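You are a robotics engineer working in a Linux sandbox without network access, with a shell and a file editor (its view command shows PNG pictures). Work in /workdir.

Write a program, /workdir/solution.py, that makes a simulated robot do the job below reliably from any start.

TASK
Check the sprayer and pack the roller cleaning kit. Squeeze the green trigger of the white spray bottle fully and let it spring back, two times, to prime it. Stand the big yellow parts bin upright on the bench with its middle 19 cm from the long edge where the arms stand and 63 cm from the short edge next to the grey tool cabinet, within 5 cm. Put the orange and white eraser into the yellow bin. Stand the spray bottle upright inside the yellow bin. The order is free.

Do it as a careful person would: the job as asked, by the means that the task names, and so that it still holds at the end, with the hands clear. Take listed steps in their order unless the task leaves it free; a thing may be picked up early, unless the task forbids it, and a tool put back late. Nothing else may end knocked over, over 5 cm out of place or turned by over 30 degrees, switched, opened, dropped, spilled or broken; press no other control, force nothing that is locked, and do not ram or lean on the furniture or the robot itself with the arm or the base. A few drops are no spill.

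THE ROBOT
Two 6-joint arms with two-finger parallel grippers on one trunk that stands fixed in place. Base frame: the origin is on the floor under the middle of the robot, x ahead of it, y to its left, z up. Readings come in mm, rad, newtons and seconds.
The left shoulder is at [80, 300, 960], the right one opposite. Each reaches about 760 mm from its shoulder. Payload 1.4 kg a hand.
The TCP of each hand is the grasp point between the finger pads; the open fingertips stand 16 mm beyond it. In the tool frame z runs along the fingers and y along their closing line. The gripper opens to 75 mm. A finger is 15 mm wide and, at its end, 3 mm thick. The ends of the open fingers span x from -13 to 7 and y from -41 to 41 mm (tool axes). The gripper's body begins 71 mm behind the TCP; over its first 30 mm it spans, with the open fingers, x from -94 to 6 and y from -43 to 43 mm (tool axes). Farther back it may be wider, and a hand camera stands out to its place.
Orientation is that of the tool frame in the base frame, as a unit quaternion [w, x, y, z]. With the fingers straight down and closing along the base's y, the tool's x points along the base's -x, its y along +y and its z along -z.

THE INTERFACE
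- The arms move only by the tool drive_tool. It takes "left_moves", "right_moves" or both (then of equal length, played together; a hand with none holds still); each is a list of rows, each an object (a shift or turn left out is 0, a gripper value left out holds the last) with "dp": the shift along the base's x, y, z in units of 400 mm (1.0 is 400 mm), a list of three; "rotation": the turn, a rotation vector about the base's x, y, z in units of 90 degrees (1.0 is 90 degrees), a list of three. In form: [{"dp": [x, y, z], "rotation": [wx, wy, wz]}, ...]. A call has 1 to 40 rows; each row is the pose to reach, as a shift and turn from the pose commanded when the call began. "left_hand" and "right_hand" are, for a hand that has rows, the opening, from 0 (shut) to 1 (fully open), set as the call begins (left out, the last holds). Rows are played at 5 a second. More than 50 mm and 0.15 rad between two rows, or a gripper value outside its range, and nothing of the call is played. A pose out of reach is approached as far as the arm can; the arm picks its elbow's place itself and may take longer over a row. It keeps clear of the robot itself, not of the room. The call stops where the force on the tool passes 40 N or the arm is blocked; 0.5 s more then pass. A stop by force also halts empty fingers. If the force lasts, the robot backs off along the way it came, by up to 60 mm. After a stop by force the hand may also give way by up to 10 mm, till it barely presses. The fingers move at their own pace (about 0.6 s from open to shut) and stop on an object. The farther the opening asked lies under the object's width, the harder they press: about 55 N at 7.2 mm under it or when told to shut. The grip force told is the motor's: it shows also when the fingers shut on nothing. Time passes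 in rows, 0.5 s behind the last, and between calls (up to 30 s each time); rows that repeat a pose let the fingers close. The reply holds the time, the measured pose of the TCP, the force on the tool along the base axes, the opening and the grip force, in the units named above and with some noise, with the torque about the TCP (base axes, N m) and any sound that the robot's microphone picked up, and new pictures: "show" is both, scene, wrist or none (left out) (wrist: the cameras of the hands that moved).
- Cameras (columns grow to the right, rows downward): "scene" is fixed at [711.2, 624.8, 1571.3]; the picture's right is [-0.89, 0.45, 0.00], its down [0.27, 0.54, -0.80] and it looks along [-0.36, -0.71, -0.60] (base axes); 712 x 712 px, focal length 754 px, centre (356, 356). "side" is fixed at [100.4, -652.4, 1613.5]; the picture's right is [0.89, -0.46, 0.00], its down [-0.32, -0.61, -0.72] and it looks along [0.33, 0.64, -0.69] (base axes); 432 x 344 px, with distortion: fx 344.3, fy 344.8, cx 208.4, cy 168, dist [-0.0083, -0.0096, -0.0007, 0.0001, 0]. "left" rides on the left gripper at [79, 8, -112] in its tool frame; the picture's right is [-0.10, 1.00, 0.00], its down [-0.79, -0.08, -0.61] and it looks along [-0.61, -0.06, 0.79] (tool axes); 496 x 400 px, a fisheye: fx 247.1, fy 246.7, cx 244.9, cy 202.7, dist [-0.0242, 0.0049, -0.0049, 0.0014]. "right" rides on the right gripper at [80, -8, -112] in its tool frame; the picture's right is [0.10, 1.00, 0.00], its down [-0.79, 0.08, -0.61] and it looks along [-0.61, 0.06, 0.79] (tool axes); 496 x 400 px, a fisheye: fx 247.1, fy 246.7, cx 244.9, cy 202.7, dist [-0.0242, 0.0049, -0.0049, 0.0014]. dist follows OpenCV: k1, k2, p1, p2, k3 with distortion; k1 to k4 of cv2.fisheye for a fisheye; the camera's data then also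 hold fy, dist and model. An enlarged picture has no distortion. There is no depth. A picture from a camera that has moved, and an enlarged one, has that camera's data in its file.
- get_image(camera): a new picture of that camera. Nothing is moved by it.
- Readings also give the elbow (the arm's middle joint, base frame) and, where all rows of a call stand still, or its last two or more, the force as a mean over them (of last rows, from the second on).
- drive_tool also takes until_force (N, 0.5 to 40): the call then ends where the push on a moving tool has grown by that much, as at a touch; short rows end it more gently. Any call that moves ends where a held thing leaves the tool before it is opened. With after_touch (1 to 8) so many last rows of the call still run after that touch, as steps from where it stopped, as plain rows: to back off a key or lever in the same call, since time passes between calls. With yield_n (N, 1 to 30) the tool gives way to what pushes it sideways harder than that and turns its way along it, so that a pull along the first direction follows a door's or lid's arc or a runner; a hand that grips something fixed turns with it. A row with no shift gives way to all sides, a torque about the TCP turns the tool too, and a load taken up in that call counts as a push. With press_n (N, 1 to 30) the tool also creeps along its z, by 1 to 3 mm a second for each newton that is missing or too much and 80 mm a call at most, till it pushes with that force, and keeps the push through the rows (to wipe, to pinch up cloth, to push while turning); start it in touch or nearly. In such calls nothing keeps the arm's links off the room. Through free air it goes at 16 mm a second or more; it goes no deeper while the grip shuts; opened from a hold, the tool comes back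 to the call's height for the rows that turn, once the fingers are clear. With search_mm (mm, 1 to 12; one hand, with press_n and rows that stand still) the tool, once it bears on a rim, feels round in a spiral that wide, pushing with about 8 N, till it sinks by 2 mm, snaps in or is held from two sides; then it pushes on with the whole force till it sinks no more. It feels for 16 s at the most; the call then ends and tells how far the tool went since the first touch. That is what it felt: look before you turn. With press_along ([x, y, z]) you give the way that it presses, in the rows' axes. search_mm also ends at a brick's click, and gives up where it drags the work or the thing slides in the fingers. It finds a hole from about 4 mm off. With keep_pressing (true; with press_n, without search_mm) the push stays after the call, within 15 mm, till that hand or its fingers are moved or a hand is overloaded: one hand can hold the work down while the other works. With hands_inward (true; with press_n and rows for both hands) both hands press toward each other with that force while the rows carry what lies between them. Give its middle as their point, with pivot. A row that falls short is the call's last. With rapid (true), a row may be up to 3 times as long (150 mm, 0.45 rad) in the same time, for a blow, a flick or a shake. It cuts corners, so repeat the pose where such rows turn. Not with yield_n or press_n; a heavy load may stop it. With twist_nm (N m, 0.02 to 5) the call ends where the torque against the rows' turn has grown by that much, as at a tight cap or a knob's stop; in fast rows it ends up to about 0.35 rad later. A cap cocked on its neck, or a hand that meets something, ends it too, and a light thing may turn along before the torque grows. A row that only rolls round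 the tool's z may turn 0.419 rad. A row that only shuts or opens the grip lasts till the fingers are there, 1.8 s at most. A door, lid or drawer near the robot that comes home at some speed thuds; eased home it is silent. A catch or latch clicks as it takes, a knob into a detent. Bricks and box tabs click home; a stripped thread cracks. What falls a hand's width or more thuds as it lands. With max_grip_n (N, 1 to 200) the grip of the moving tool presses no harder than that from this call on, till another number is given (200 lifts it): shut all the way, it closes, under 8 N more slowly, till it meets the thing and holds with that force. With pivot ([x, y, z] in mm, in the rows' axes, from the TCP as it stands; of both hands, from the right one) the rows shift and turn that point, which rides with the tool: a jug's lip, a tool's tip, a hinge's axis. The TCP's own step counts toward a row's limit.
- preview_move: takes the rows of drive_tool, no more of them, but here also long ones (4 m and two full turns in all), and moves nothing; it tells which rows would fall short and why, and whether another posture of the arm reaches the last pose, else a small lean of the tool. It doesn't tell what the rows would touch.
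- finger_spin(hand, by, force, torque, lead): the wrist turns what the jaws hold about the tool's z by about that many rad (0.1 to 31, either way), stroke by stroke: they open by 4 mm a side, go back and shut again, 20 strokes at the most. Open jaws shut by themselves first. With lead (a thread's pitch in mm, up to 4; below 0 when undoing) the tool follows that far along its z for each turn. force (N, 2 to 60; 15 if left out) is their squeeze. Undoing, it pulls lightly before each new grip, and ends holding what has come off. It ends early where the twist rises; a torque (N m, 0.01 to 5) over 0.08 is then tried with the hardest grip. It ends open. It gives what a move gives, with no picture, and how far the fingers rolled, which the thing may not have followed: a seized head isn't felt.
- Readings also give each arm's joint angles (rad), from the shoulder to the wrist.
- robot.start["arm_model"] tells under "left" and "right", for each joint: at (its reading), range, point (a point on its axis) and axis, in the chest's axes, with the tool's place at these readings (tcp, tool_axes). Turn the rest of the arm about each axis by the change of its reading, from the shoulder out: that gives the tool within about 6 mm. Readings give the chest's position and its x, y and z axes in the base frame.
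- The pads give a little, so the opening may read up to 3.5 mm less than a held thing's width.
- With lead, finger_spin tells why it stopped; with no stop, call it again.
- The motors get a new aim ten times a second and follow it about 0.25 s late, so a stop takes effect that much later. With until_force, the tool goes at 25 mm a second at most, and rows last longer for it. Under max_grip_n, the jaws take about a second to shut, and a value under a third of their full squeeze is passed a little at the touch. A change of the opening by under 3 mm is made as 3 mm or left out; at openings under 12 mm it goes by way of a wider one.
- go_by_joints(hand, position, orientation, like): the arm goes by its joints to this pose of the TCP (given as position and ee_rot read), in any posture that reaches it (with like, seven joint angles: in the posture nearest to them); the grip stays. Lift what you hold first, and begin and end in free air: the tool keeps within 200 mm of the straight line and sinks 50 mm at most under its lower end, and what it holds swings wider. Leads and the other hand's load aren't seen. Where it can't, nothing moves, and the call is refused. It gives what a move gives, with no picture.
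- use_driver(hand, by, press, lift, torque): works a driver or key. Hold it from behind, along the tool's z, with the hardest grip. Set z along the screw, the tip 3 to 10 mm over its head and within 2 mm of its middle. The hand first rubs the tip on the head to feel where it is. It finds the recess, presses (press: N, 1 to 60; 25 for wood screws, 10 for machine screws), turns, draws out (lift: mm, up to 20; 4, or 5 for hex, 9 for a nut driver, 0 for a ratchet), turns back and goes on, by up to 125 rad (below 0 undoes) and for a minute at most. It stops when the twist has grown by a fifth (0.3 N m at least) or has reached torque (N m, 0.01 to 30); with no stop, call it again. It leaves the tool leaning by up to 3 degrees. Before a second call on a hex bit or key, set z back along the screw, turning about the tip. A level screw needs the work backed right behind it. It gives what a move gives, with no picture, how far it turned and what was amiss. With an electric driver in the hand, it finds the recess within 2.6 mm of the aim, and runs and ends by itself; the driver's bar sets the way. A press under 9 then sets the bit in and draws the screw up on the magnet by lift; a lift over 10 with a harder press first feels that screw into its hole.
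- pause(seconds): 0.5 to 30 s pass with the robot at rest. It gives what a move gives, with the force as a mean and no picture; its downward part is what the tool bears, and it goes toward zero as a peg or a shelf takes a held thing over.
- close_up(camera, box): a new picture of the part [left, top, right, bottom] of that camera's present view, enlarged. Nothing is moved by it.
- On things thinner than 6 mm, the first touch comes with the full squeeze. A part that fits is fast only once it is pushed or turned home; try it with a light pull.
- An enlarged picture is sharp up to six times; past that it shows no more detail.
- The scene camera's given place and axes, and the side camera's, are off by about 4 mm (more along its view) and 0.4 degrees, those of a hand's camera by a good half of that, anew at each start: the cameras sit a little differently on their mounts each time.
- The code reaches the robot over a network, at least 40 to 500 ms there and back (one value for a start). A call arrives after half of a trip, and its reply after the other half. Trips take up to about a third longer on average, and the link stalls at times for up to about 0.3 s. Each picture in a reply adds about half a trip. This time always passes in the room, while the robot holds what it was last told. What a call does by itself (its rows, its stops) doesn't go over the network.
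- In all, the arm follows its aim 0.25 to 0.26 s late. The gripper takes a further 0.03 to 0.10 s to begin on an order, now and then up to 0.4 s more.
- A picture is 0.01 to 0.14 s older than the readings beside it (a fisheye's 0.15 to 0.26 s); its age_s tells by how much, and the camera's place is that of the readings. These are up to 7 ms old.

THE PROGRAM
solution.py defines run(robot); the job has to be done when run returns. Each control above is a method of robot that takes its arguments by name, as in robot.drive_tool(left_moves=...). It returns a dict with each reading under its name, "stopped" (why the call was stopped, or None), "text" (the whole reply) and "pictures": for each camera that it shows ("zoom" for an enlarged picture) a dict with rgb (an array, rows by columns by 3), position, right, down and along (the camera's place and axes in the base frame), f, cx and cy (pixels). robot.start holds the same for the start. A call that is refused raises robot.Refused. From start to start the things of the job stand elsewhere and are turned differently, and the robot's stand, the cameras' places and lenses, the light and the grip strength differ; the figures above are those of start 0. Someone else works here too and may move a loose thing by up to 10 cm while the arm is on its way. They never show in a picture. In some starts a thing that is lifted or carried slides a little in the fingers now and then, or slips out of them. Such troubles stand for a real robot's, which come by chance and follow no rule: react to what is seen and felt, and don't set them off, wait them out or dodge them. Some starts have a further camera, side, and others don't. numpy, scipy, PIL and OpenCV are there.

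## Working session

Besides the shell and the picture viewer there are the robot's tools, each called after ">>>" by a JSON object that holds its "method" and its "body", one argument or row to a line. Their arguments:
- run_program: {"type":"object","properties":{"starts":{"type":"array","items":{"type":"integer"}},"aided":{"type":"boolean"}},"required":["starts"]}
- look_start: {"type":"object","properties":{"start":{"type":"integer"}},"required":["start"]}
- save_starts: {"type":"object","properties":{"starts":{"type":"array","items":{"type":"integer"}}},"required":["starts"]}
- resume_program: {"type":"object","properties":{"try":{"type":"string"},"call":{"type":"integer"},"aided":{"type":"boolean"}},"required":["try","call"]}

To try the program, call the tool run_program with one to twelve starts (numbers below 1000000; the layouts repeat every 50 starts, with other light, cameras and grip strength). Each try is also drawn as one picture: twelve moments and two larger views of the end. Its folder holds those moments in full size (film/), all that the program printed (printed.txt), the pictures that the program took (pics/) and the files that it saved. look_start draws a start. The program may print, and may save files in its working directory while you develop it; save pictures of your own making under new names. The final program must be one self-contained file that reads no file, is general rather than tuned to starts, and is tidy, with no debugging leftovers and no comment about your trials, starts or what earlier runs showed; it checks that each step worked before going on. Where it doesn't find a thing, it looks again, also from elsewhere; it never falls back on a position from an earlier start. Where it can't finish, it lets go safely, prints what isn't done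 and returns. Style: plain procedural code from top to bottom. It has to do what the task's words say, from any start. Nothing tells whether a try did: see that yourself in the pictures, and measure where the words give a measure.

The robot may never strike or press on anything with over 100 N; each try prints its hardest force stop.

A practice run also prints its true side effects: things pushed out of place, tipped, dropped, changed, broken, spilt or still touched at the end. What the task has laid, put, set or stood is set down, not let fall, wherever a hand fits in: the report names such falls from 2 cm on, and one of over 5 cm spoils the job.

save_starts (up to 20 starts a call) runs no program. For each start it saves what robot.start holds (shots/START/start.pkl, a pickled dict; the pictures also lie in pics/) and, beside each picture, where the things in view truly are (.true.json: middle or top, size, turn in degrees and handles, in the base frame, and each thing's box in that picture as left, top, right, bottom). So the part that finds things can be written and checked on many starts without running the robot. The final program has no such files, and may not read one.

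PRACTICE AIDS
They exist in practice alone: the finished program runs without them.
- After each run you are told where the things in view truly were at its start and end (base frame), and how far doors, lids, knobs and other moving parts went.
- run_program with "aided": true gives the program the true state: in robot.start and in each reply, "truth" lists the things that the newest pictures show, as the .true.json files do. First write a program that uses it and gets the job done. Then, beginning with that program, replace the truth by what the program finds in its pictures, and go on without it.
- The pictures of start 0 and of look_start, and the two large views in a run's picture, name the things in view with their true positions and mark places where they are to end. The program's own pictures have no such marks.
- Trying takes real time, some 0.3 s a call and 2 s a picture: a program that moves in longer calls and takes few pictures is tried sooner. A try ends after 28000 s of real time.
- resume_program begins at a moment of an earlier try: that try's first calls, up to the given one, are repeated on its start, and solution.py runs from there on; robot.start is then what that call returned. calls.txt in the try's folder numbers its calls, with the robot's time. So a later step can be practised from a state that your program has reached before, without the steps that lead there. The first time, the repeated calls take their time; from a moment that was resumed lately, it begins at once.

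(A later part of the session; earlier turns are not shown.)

```bash
cd /workdir && sed -n 1100,1630p solution.py
```

```text
    return backed(make_pose([along, 0, height], hand_axes(azimuth, 0)), 6)


TRIGGER_GRIPS = [sprayer_grip(azimuth, 14.5, 200) for azimuth in (90, -90)]
SIDE_GRIPS = [sprayer_grip(azimuth, 0, 200) for azimuth in (90, -90)]
END_GRIPS = [sprayer_grip(azimuth, 0, 206) for azimuth in (0, 180)]
SPRAYER_STOPS = [(90, 15), (35, 4)]
COLLAR_WIDTHS = (28, 37)
SPRAYER_WEIGHT_N = 6.5
RIGHTING_LIFT = 60.0
SPRAYER_SPOTS = [(across, along, 0) for across in (140, 195) for along in (420, 490, 560)]  # in the bench's frame


def working_room(cell, pose):
    """How freely the left hand can both squeeze the sprayer and take it lengthwise, with the other work clear."""
    arm, obstacles = cell["arms"]["left"], obstacles_but(cell, "sprayer")
    rooms = [max(ease(arm, [backed(pose @ grip, SPRAYER_STOPS[0][0]), pose @ grip], obstacles) for grip in grips)
             for grips in (TRIGGER_GRIPS, END_GRIPS)]
    gaps = [level_gap(pose, cell["places"]["eraser"]) - 150, level_gap(pose, cell["goal"]) - 380]
    return min(*rooms, min(gaps) / 3)


def take_sprayer(cell, grip):
    opening = 52 if abs(grip[1, 2]) > 0.5 else 68
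    reach_for(cell, "left", "sprayer", grip, opening, SPRAYER_STOPS)
    stood = take(cell, "left", "sprayer", opening, COLLAR_WIDTHS, SPRAYER_WEIGHT_N)
    level = cell["places"]["sprayer"] @ grip
    return stood if near(stood, level, 18) else level


def leave_sprayer(cell, grip):
    """Draw the open hand away from the standing sprayer, by the way that it is seen to stand."""
    tool = tool_now(cell, "left")
    seen = see_from_hand(cell, "left", "sprayer", tool @ np.linalg.inv(grip), 3.0, 40)
    cell["places"]["sprayer"] = on_bench(levelled(seen, tool[:3, 3]))
    go(cell, "left", [aim(tool, seen, backed(grip, short)) for short in (15, SPRAYER_STOPS[0][0])], 14)
    cell["engaged"]["left"] = False


def park_sprayer(cell):
    """Stand the sprayer aside, turned so that the left hand can reach both its trigger and its collar."""
    arm, before = cell["arms"]["left"], on_bench(cell["places"]["sprayer"])
    grip = choose_grip(cell, "sprayer", END_GRIPS + SIDE_GRIPS, SPRAYER_STOPS)
    wrist = inverse(arm, before @ grip)[0][4]
    options = []
    for spot, swing in itertools.product(apply(cell["bench"], SPRAYER_SPOTS), (-45, 45)):
        after = make_pose(spot, turn(UP * (bearing(cell, "left", spot) + swing - heading(grip[:3, 2]))))
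        twist = abs(inverse(arm, after @ grip)[0][4] - wrist)
        options.append((min(working_room(cell, after), 12) - 2 * twist - level_gap(after, before) / 200, after))
    after = max(options, key=lambda option: option[0])[1]
    stood = take_sprayer(cell, grip)
    rest = turned_along(arm, stood, on_bench(cell["places"]["sprayer"]), after)
    carry(cell, "left", [shifted(rest, LIFT * UP)], 16)
    set_down(cell, "left", rest)
    leave_sprayer(cell, grip)


def righting_way(pose, rise, azimuth, spot):
    """Poses of a fallen sprayer whose neck is raised and swung to an azimuth while its middle is drawn over a spot."""
    middle, swing, way = apply(pose, 100 * UP), wrap(azimuth - heading(pose[:3, 2])), []
    for part in np.linspace(0, 1, 10):
        axes = turn(UP * part * swing) @ turn(np.cross(pose[:3, 2], UP) * part * rise) @ pose[:3, :3]
        x, y, _ = middle + part * (spot - middle) - 100 * axes[:, 2]
        way.append(make_pose([x, y, BENCH_Z + FALLEN_AXIS * np.cos(np.radians(part * rise))], axes))
    return way


def leaned(cell, tool, angle):
    """A pose of the left hand, turned so that its fingers point so much farther out from the shoulder."""
    return make_pose(tool[:3, 3], turn(angle * direction(bearing(cell, "left", tool[:3, 3]) - 90)) @ tool[:3, :3])


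def plan_righting(cell):
    """A grip from above, the hand's way and the end pose that stand the fallen sprayer up, or first turn it round."""
    arm, pose, obstacles = cell["arms"]["left"], cell["places"]["sprayer"], obstacles_but(cell, "sprayer")
    above = min(SIDE_GRIPS, key=lambda grip: (pose @ grip)[2, 2])
    spots = sorted(apply(cell["bench"], SPRAYER_SPOTS), key=lambda spot: np.linalg.norm(spot - pose[:3, 3]))
    for roll, rise, swings in ((0, 90 + 2 * DROOP, (0, 30, -30)), (180, 0, (85, -85))):
        grip = above @ make_pose([0, 0, 0], turn(UP * roll))
        for angle, spot, swing in itertools.product((10, 20, 30), spots, swings):
            way = righting_way(pose, rise, bearing(cell, "left", spot) + swing, spot)
            first, *tools = (leaned(cell, step @ grip, angle * (1 - step[2, 2] ** 2)) for step in way)
            tools = [shifted(tool, RIGHTING_LIFT * UP) for tool in tools]
            if ease(arm, [backed(first, SPRAYER_STOPS[0][0]), first] + tools, obstacles) > 7:
                return np.linalg.inv(way[0]) @ first, tools, way[-1]
    raise Failed("the fallen sprayer is out of reach")


def grip_as_seen(cell, grip):
    """The grip that the left hand now has on the sprayer, which may have swung between the pads."""
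    tool = tool_now(cell, "left")
    poses = [tool @ make_pose([0, 0, 0], turn([0, swing, 0])) @ np.linalg.inv(grip) for swing in range(-40, 41, 10)]
    view = look_closely(cell, "left", apply(poses[4], SPRAYER["middle"]), 2.2 * SPRAYER["radius"])
    pose, score = best_of([fit(view, SPRAYER, pose, 5.0, 10.0) for pose in poses])
    if score < 0.6:
        raise Failed("the sprayer is not seen in the fingers")
    return np.linalg.inv(pose) @ tool


def right_sprayer(cell):
    """Take the fallen sprayer by its neck and swing it up, or round, with its foot trailing on the bench."""
    grip, way, after = plan_righting(cell)
    take_sprayer(cell, grip)
    carry(cell, "left", way, 14, 15)
    if is_upright(after):
        grip = grip_as_seen(cell, grip)
        twist = wrap(heading(way[-1][:3, 2]) - heading((after @ grip)[:3, 2]))
        set_down(cell, "left", make_pose(after[:3, 3] + SAG * UP, turn(UP * twist) @ after[:3, :3]) @ grip)
        leave_sprayer(cell, grip)
    else:
        set_down(cell, "left", shifted(way[-1], -RIGHTING_LIFT * UP))
        withdraw(cell, "left")
    tuck(cell, "left")


def find_sprayer(cell):
    """Find the sprayer, and stand it up if it has fallen over."""
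    for _ in range(3):
        if is_upright(locate(cell, "sprayer")):
            return
        right_sprayer(cell)
    raise Failed("the fallen sprayer could not be stood up")


def trigger_pulled(cell, grip):
    """How far the trigger is pulled, in degrees, from the left hand's picture."""
    pose = tool_now(cell, "left") @ np.linalg.inv(grip)
    view = look_closely(cell, "left", apply(pose, SPRAYER["middle"]), 1.7 * SPRAYER["radius"])
    scores = {pulled: fit(view, sprayer_model(pulled), pose, 2.0, 3.0)[1] for pulled in (0, 10, 20)}
    return max(scores, key=scores.get)


def prime_sprayer(cell):
    """Pinch trigger and collar together, to the stop, and let the trigger spring back, twice in all."""
    for needed in (5, 5, 2):
        if working_room(cell, cell["places"]["sprayer"]) < needed:
            park_sprayer(cell)
    grip = choose_grip(cell, "sprayer", TRIGGER_GRIPS, SPRAYER_STOPS)
    reach_for(cell, "left", "sprayer", grip, 75, SPRAYER_STOPS)
    while cell["squeezes"] < SQUEEZES:
        width = set_fingers(cell, "left", 0, 7)
        clicked = "click" in str(cell["now"].get("heard"))
        full = clicked or (45 < width < 54 and trigger_pulled(cell, grip) == 20)
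        set_fingers(cell, "left", 75, 7)
        if not full:
            raise Failed("the trigger was not pulled fully")
        cell["squeezes"] += 1
        if trigger_pulled(cell, grip) > 0:
            raise Failed("the trigger has not sprung back")
    leave_sprayer(cell, grip)


# ---------------------------------------------------------------- the bin

def wall_grip(middle, azimuth, dip, early):
    """A grip on a wall of the bin, so many mm before the middle of its rim, leaning along the wall."""
    axes = hand_axes(azimuth, dip)
    return make_pose(middle - early * direction(azimuth) - 25 * UP - 16 * axes[:, 2], axes)


WALL_GRIPS = ([wall_grip([0, side * 72.8, 125], azimuth, dip, early)
               for dip, early in ((62, 0), (48, 55), (38, 48)) for side in (-1, 1) for azimuth in (0, 180)]
              + [wall_grip([-113, 0, 125], azimuth, dip, early)
                 for dip, early in ((62, 0), (48, 20), (38, 8)) for azimuth in (90, -90)]
              + [wall_grip([113, 0, 72], azimuth, 62, -8) for azimuth in (90, -90)])
FRONT_PUSH = make_pose([131, 0, 47], hand_axes(180, 35))
BIN_STAGES = [(-55, -112, 0), (-55, -227, 0), (-75, -105, 0), (-75, -220, 0)]  # from the mark, to change grip at
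BIN_STOPS = [(80, 8)]
WALL_WIDTHS = (SHUT, 13)
BIN_WEIGHT_N = 2.5
BIN_FLOOR = 3.5


def eraser_grip(azimuth, dip):
    """A grip on the eraser with the fingertips just over the bench; across it, a little past its middle."""
    axes = hand_axes(azimuth, dip)
    ahead = 12 if azimuth % 180 == 0 else 0
    tips = axes @ [7, 0, 16] * UP + axes @ [0, 0, 12] * (1 - UP)
    return make_pose(ahead * direction(azimuth) + UP * 1.5 - tips, axes)


ERASER_LAY = make_pose([63, 0, 3], turn(UP * 180)) @ eraser_grip(0, 56)
ERASER_GATE = make_pose([62, 0, 110], hand_axes(180, 48))
BIN_APPROACH = shifted(ERASER_GATE, [95, 0, 30])
BIN_LOOKOUT = make_pose([90, 0, 195], hand_axes(180, 40, 90))
OVER_FRONT = 116.0


def sprayer_way(spot):
    """The tool's poses in the bin's frame from beside the low front, over it, to the sprayer's standing on a spot."""
    feet = [(215, -75, LIFT), (195, -28, OVER_FRONT), (110, 0, OVER_FRONT), (30, spot[1] / 2, OVER_FRONT),
            (*spot, 50), (*spot, 3)]
    return [make_pose(foot, turn(UP * 180)) @ END_GRIPS[0] for foot in feet]


def packing_room(cell, pose):
    """How freely the left hand can pack the bin at this pose."""
    ways = (sprayer_way((-55, 0)), [BIN_LOOKOUT], [BIN_APPROACH, ERASER_GATE, ERASER_LAY])
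    return min(ease(cell["arms"]["left"], [pose @ step for step in way]) for way in ways)


def packing_place(cell, middle):
    """The bin's pose for packing: low front toward the left arm, and as little nearer to that as its reach needs."""
    facing = bearing(cell, "left", middle) + 180
    for nearer in range(6, 120, 4):
        pose = make_pose(middle + nearer * direction(facing), turn(UP * facing))
        if nearer > np.linalg.norm(middle - cell["arms"]["left"]["points"][0]) - 600 or packing_room(cell, pose) > 21:
            break
    return pose


def mark_from(cell, pose):
    """Where the bin's middle has to end, in the frame of a pose."""
    return apply(np.linalg.inv(pose), cell["mark"][:3, 3])


def bin_way(before, after, twist):
    """Poses of the bin from one place to another, turning by twist degrees on the way."""
    return [make_pose(before[:3, 3] + part * (after - before)[:3, 3], turn(UP * part * twist) @ before[:3, :3])
            for part in np.linspace(0, 1, 7)]


def free_grips(cell, pose, room):
    """The numbers of the wall grips that leave the right arm this much room to take or leave the bin at a pose."""
    arm, obstacles = cell["arms"]["right"], obstacles_but(cell, "bin")
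    return {number for number, grip in enumerate(WALL_GRIPS)
            if ease(arm, [backed(pose @ grip, BIN_STOPS[0][0]), pose @ grip], obstacles) > room}


def bin_targets(cell):
    """Poses to bring the bin to, with their grips: at its goal, then at stages ever more changes of grip from there."""
    goal, onward = cell["goal"], set()
    for swing in (0, 12, -12, 24, -24, 36):
        end = nudged(goal, np.r_[np.zeros(5), swing], mark_from(cell, goal))
        if packing_room(cell, end) > min(8, packing_room(cell, goal) - 1):
            grips = free_grips(cell, end, 5)
            onward |= grips
            yield end, grips
    stages = [make_pose(spot, turn(UP * (15 + swing)) @ goal[:3, :3])
              for swing in sorted(range(180, -180, -15), key=abs) for spot in apply(cell["mark"], BIN_STAGES)]
    waiting = ((stage, free_grips(cell, stage, 9)) for stage in stages)
    for _ in range(3):
        later, reached = [], set()
        for stage, grips in waiting:
            if not grips & onward:
                later.append((stage, grips))
            elif not alike(BIN, stage, cell["places"]["bin"], 30, 12):
                reached |= grips
                yield stage, grips
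        waiting, onward = later, reached


def plan_bin_move(cell):
    """A grip and a way for the first of the fewest moves that bring the bin to its goal, facing the left arm."""
    arm, before = cell["arms"]["right"], on_bench(cell["places"]["bin"])
    at_hand = free_grips(cell, before, 3)
    for end, grips in bin_targets(cell):
        way = bin_way(before, end, wrap(heading(end[:3, 0]) - heading(before[:3, 0])))
        for grip in (WALL_GRIPS[number] for number in sorted(grips & at_hand)):
            if ease(arm, [shifted(pose @ grip, LIFT * UP) for pose in way[::-1]], obstacles_but(cell, "bin")) > 5:
                return grip, way
    raise Failed("no way was found to move the bin")


def bin_is_placed(cell):
    """Whether the bin stands between its goal and its mark, and the left hand can pack it there."""
    pose = on_bench(cell["places"]["bin"])
    x, y, _ = mark_from(cell, pose)
    in_line = np.hypot(x - np.clip(x, mark_from(cell, cell["goal"])[0], 0), y) < 20
    return in_line and (cell["sprayer packed"] or packing_room(cell, pose) > 0)


def move_bin(cell):
    """Take the bin by a side wall with the right hand, carry it to its goal or a stage nearer, and look at it."""
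    grip, way = plan_bin_move(cell)
    reach_for(cell, "right", "bin", grip, 50, BIN_STOPS)
    before = on_bench(cell["places"]["bin"])
    stood = take(cell, "right", "bin", 40, WALL_WIDTHS, BIN_WEIGHT_N)
    twist = wrap(heading(way[1][:3, 0]) - heading(way[0][:3, 0])) * (len(way) - 1)
    twist += wrap(heading(way[0][:3, 0]) - heading(before[:3, 0]))
    rests = [turned_along(cell["arms"]["right"], stood, before, pose) for pose in bin_way(before, way[-1], twist)]
    carry(cell, "right", [shifted(rest, LIFT * UP) for rest in rests[1:]], 20)
    set_down(cell, "right", rests[-1])
    withdraw(cell, "right", 85)
    seen = see_from_hand(cell, "right", "bin", way[-1])
    cell["places"]["bin"] = on_bench(levelled(seen, tool_now(cell, "right")[:3, 3]))
    tuck(cell, "right")


def place_bin(cell):
    """Move the bin until it is seen at its place. From then on the resting right hand keeps it in view."""
    for _ in range(5):
        if bin_is_placed(cell):
            cell["watched"] = see_from_hand(cell, "right", "bin", cell["places"]["bin"])
            cell["way to mark"] = (cell["mark"] - on_bench(cell["places"]["bin"]))[:3, 3]
            return
        move_bin(cell)
    raise Failed("the bin could not be stood at its place")


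def bin_has_stayed(cell):
    return cell["watched"] is not None and glimpse(cell, "right", "bin", cell["watched"], 0.5, 12) is not None


def check_bin(cell):
    if not bin_has_stayed(cell):
        raise Failed("the bin has been moved")


def bin_is_on_mark(cell):
    return cell["watched"] is not None and np.linalg.norm(cell["way to mark"]) < 27


def slide_bin(cell):
    """Push the packed bin by its low front, with the open left hand, the rest of the way to its mark."""
    before, way = cell["places"]["bin"], cell["way to mark"]
    reach_for(cell, "left", "bin", FRONT_PUSH, 75, BIN_STOPS)
    go(cell, "left", [shifted(tool_now(cell, "left"), way)], 4, 6)
    withdraw(cell, "left")
    tuck(cell, "left")
    seen = see_from_hand(cell, "right", "bin", shifted(cell["watched"], way))
    moved = (seen - cell["watched"])[:3, 3] * (1 - UP)
    cell["places"]["bin"], cell["watched"], cell["way to mark"] = shifted(before, moved), seen, way - moved


# ---------------------------------------------------------------- packing

ERASER_GRIPS = [eraser_grip(azimuth, dip) for azimuths in ((0, 180), (90, -90))
                for dip in (56, 64, 48, 72) for azimuth in azimuths]
ERASER_STOPS = [(80, 15), (30, 4)]


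def is_inside(pose):
    """Whether a pose in the bin's frame is over its floor."""
    return abs(pose[0, 3]) < 105 and abs(pose[1, 3]) < 65


def inspect_bin(cell):
    """Look into the bin with the left hand. Gives the eraser's pose in the bin's frame, or None."""
    pose = on_bench(cell["places"]["bin"])
    travel(cell, "left", pose @ BIN_LOOKOUT)
    about = tool_now(cell, "left")[:3, 3]
    seen = see_from_hand(cell, "left", "bin", pose)
    cell["places"]["bin"] = on_bench(levelled(seen, about))
    view = look_closely(cell, "left", apply(seen, [30, 0, 0]), 130)
    eraser, score = search(view, ERASER, [make_pose(UP * apply(seen, [60, 0, 3])[2])])
    if score < 0.45:
        return None
    inside = np.linalg.inv(seen) @ eraser
    middle, camera = apply(inside, ERASER["middle"]), apply(np.linalg.inv(seen), view["position"])
    inside = shifted(inside, (middle - camera) * (BIN_FLOOR - inside[2, 3]) / (middle - camera)[2])
    return inside if is_inside(inside) else None


def take_eraser(cell):
    """Pick the eraser up and hold it aside, which also clears the bin's place."""
    crowded = level_gap(cell["places"]["eraser"], cell["places"]["sprayer"]) < 160
    if crowded and easiest(cell, "eraser", ERASER_GRIPS, ERASER_STOPS)[1] < 10:
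        park_sprayer(cell)
    grip = choose_grip(cell, "eraser", ERASER_GRIPS, ERASER_STOPS)
    widths = (8, 26) if abs(grip[1, 1]) > 0.5 else (57, 66)
    reach_for(cell, "left", "eraser", grip, min(75, widths[1] + 24), ERASER_STOPS)
    take(cell, "left", "eraser", widths[1] + 6, widths, 0.0)
    spot = apply(cell["mark"], [-110, 318, 0])
    aside = make_pose(spot, turn(UP * (bearing(cell, "left", spot) - 20))) @ eraser_grip(0, 56)
    carry(cell, "left", [shifted(aside, LIFT * UP)])
    cell["holds"]["left"]["way back"] = [shifted(aside, LIFT * UP), aside]


def lay_eraser(cell):
    """Bring the held eraser over the bin's low front and lower it just behind that."""
    check_bin(cell)
    tool = tool_now(cell, "left")
    beside, approach = (cell["places"]["bin"] @ shifted(BIN_APPROACH, shift) for shift in ([30, -80, 0], 0))
    carry(cell, "left", [shifted(tool, UP * (approach - tool)[2, 3]), beside, approach], 28)
    cell["look into bin"] = True
    rest = home_in(cell, "left", "bin", [(ERASER_GATE, 6)], ERASER_LAY)
    check_hold(cell, "left")
    set_down(cell, "left", rest)
    withdraw(cell, "left", 110)


def free_spot(eraser):
    """Where in the bin the sprayer stands farthest from the eraser and the walls."""
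    foot = np.array(ring(52, 29, 6, 0.8))
    spots = list(itertools.product(range(-50, 20, 4), range(-32, 33, 4)))
    gaps = [min(distance_to(ERASER, eraser, foot + [x, y, 0]).min() + 2, x + 50, 0.6 * (38 - abs(y)))
            for x, y in spots]
    return spots[int(np.argmax(gaps))]


def sprayer_is_in_bin(cell):
    pose = np.linalg.inv(cell["places"]["bin"]) @ cell["places"]["sprayer"]
    return is_upright(pose) and is_inside(pose)


def pack_sprayer(cell):
    """Take the sprayer lengthwise, bring it in over the low front and stand it behind the eraser."""
    arm, spot, fell_in = cell["arms"]["left"], free_spot(cell["eraser in bin"]), sprayer_is_in_bin(cell)
    if not fell_in and easiest(cell, "sprayer", END_GRIPS, SPRAYER_STOPS)[1] < 3:
        park_sprayer(cell)
    grip = choose_grip(cell, "sprayer", END_GRIPS, SPRAYER_STOPS)
    stood = take_sprayer(cell, grip)
    before = on_bench(cell["places"]["sprayer"])
    beside, *over, rest = (turned_along(arm, stood, before, cell["places"]["bin"] @ step @ np.linalg.inv(grip))
                           for step in sprayer_way(spot))
    if not fell_in:
        carry(cell, "left", [beside], 18)
        check_bin(cell)
        carry(cell, "left", over, 14, 10)
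    set_down(cell, "left", rest)
    leave_sprayer(cell, grip)
    cell["sprayer packed"] = True
    tuck(cell, "left")


def check_packing(cell):
    check_bin(cell)
    if not sprayer_is_in_bin(cell):
        cell["sprayer packed"] = False
        raise Failed("the sprayer does not stand in the bin")


# ---------------------------------------------------------------- the job

def get_ready(cell):
    """Draw both hands back from the bench, round what stands near them, and calibrate their cameras."""
    for name in ("bin", "sprayer"):
        found = [spot_with(cell, camera, name, STANDING) for camera in cell["fixed cameras"]]
        pose = best_of(found + [(None, 0.4)])[0]
        if pose is not None:
            cell["places"][name] = pose
    for hand in cell["arms"]:
        go(cell, hand, way_out(cell, hand), 25)
        cell["gains"][hand] = white_balance(look(cell, hand)["rgb"], WALL_TINT)
    for azimuth, dip in ((0, -10), (-20, -20), (20, -5)):
        go(cell, "left", [tucked(cell, "left", azimuth, dip)])
        if measure_mount(cell, "left"):
            break
    go(cell, "left", [tucked(cell, "left")])
    cell["ready"] = True


def work(cell):
    """Do what is still to be done, going by where the things are found to be now."""
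    if not cell["ready"]:
        get_ready(cell)
    if not bin_has_stayed(cell):
        cell["watched"] = None
        locate(cell, "bin")
    if cell["goal"] is None:
        find_goal(cell)
    if not holding(cell, "left"):
        find_sprayer(cell)
    if not holding(cell, "left") and not cell["look into bin"]:
        locate(cell, "eraser")
        if cell["squeezes"] < SQUEEZES:
            prime_sprayer(cell)
        take_eraser(cell)
    if cell["watched"] is None:
        place_bin(cell)
    if holding(cell, "left"):
        lay_eraser(cell)
    if cell["eraser in bin"] is None:
        cell["eraser in bin"] = inspect_bin(cell)
    if cell["eraser in bin"] is None:
        cell["look into bin"] = False
        raise Failed("the eraser is not in the bin")
    if not cell["sprayer packed"]:
        check_bin(cell)
        pack_sprayer(cell)
        locate(cell, "sprayer")
    check_packing(cell)
    if not bin_is_on_mark(cell):
        slide_bin(cell)
        locate(cell, "sprayer")
        check_packing(cell)
    if not bin_is_on_mark(cell):
        raise Failed("the bin is short of its mark")


def free_hand(cell, hand, keep):
    """Go back the way that the hand came, set down what it holds unless that is to be kept, and draw back."""
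    hold = cell["holds"][hand]
    if hold is not None and opening_now(cell, hand) > SHUT:
        *way, rest = hold["way back"]
        if way:
            go(cell, hand, way[np.argmin([level_gap(pose, tool_now(cell, hand)) for pose in way]):], 18)
        hold["way back"] = way[-1:] + [rest]
        if hold["name"] == keep and holding(cell, hand):
            return
        set_down(cell, hand, rest)
    elif hold is not None:
        let_go(cell, hand)
    if cell["engaged"][hand]:
        withdraw(cell, hand)
    tuck(cell, hand)


def run(robot):
    start, hands = robot.start, ("left", "right")
    cell = {"robot": robot, "now": start, "ready": False, "places": {}, "goal": None, "watched": None, "squeezes": 0,
            "look into bin": False, "eraser in bin": None, "sprayer packed": False, "misses": dict.fromkeys(MODELS, 0),
            "arms": {hand: read_arm(start, hand) for hand in hands},
            "mounts": {hand: np.zeros(3) for hand in hands}, "loads": dict.fromkeys(hands, 0.0),
            "holds": dict.fromkeys(hands), "engaged": dict.fromkeys(hands, False),
            "fixed cameras": [camera for camera in ("scene", "side") if camera in start["pictures"]]}
    cell["commands"] = {hand: tool_now(cell, hand) for hand in hands}
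    cell["gains"] = {camera: white_balance(picture["rgb"]) for camera, picture in start["pictures"].items()}
    cell["first views"] = {camera: view_of(cell, camera, picture) for camera, picture in start["pictures"].items()}
    for tries_left in reversed(range(TRIES)):
        try:
            work(cell)
            print("Done: the sprayer is primed and stands, with the eraser, in the bin at its place.")
            return
        except (Failed, robot.Refused) as trouble:
            print(f"Trouble: {trouble}.")
        for hand in hands:
            try:
                free_hand(cell, hand, "eraser" if tries_left else None)
            except (Failed, robot.Refused) as trouble:
                print(f"Trouble in drawing back: {trouble}.")
    steps = {"prime the sprayer": cell["squeezes"] >= SQUEEZES,
             "stand the bin at its place": bin_is_on_mark(cell),
             "put the eraser into the bin": cell["eraser in bin"] is not None,
             "stand the sprayer in the bin": cell["sprayer packed"]}
    print("Not done:", ", ".join(step for step, done in steps.items() if not done) or "the last check")
```

```bash
cd /workdir && tail -c 200 src/p4_arm.py | cat -A | tail -4; head -3 src/p5_look.py | cat -A | head -3
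python3 - <<'E'
import ast,re
src=open('solution.py').read()
t=ast.parse(src)
names=[]
for n in t.body:
    if isinstance(n,(ast.FunctionDef,ast.ClassDef)): names.append(n.name)
    elif isinstance(n,ast.Assign):
        for x in n.targets:
            if isinstance(x,ast.Name): names.append(x.id)
used={}
for n in ast.walk(t):
    if isinstance(n,ast.Name) and isinstance(n.ctx,ast.Load): used[n.id]=used.get(n.id,0)+1
print('unused top:',[n for n in names if n not in used])
print('dups:',{n for n in names if names.count(n)>1})
import builtins
for f in t.body:
    if isinstance(f,ast.FunctionDef):
        st={n.id for n in ast.walk(f) if isinstance(n,ast.Name) and isinstance(n.ctx,ast.Store)}|{a.arg for g in ast.walk(f) if isinstance(g,(ast.FunctionDef,ast.Lambda)) for a in g.args.args+([g.args.vararg] if g.args.vararg else [])}|{g.name for g in ast.walk(f) if isinstance(g,ast.FunctionDef)}|{h.name for h in ast.walk(f) if isinstance(h,ast.ExceptHandler) and h.name}
        ld={n.id for n in ast.walk(f) if isinstance(n,ast.Name) and isinstance(n.ctx,ast.Load)}
        u=st-ld-{'_',f.name}
        if u: print('unused local',f.name,u)
        und=ld-st-set(names)-set(dir(builtins))-{'np','cv2','itertools','ConvexHull','Rotation'}
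        if und: print('undefined',f.name,und)
E
```

```text
 joints, slack = inverse(arm, pose, joints)$
            cost += np.exp((30 - free_room(arm, joints, obstacles)) / 6) + 1000 * (slack < 0)$
        ways.append((way, -cost))$
    return best_of(ways)[0]$
$
# ---------------------------------------------------------------- looking$
$
unused top: ['run']
dups: set()
```

```bash
cd /workdir && echo "" >> src/p4_arm.py && python3 build.py && grep -n -B3 "^# -----.*looking" solution.py && cp solution.py final_v3.py && rm -rf src_v8 && cp -r src src_v8 && md5sum solution.py
```

```text
732-    return best_of(ways)[0]
733-
734-
735:# ---------------------------------------------------------------- looking
089917e053cf32a062f57bdc406f883c  solution.py
```

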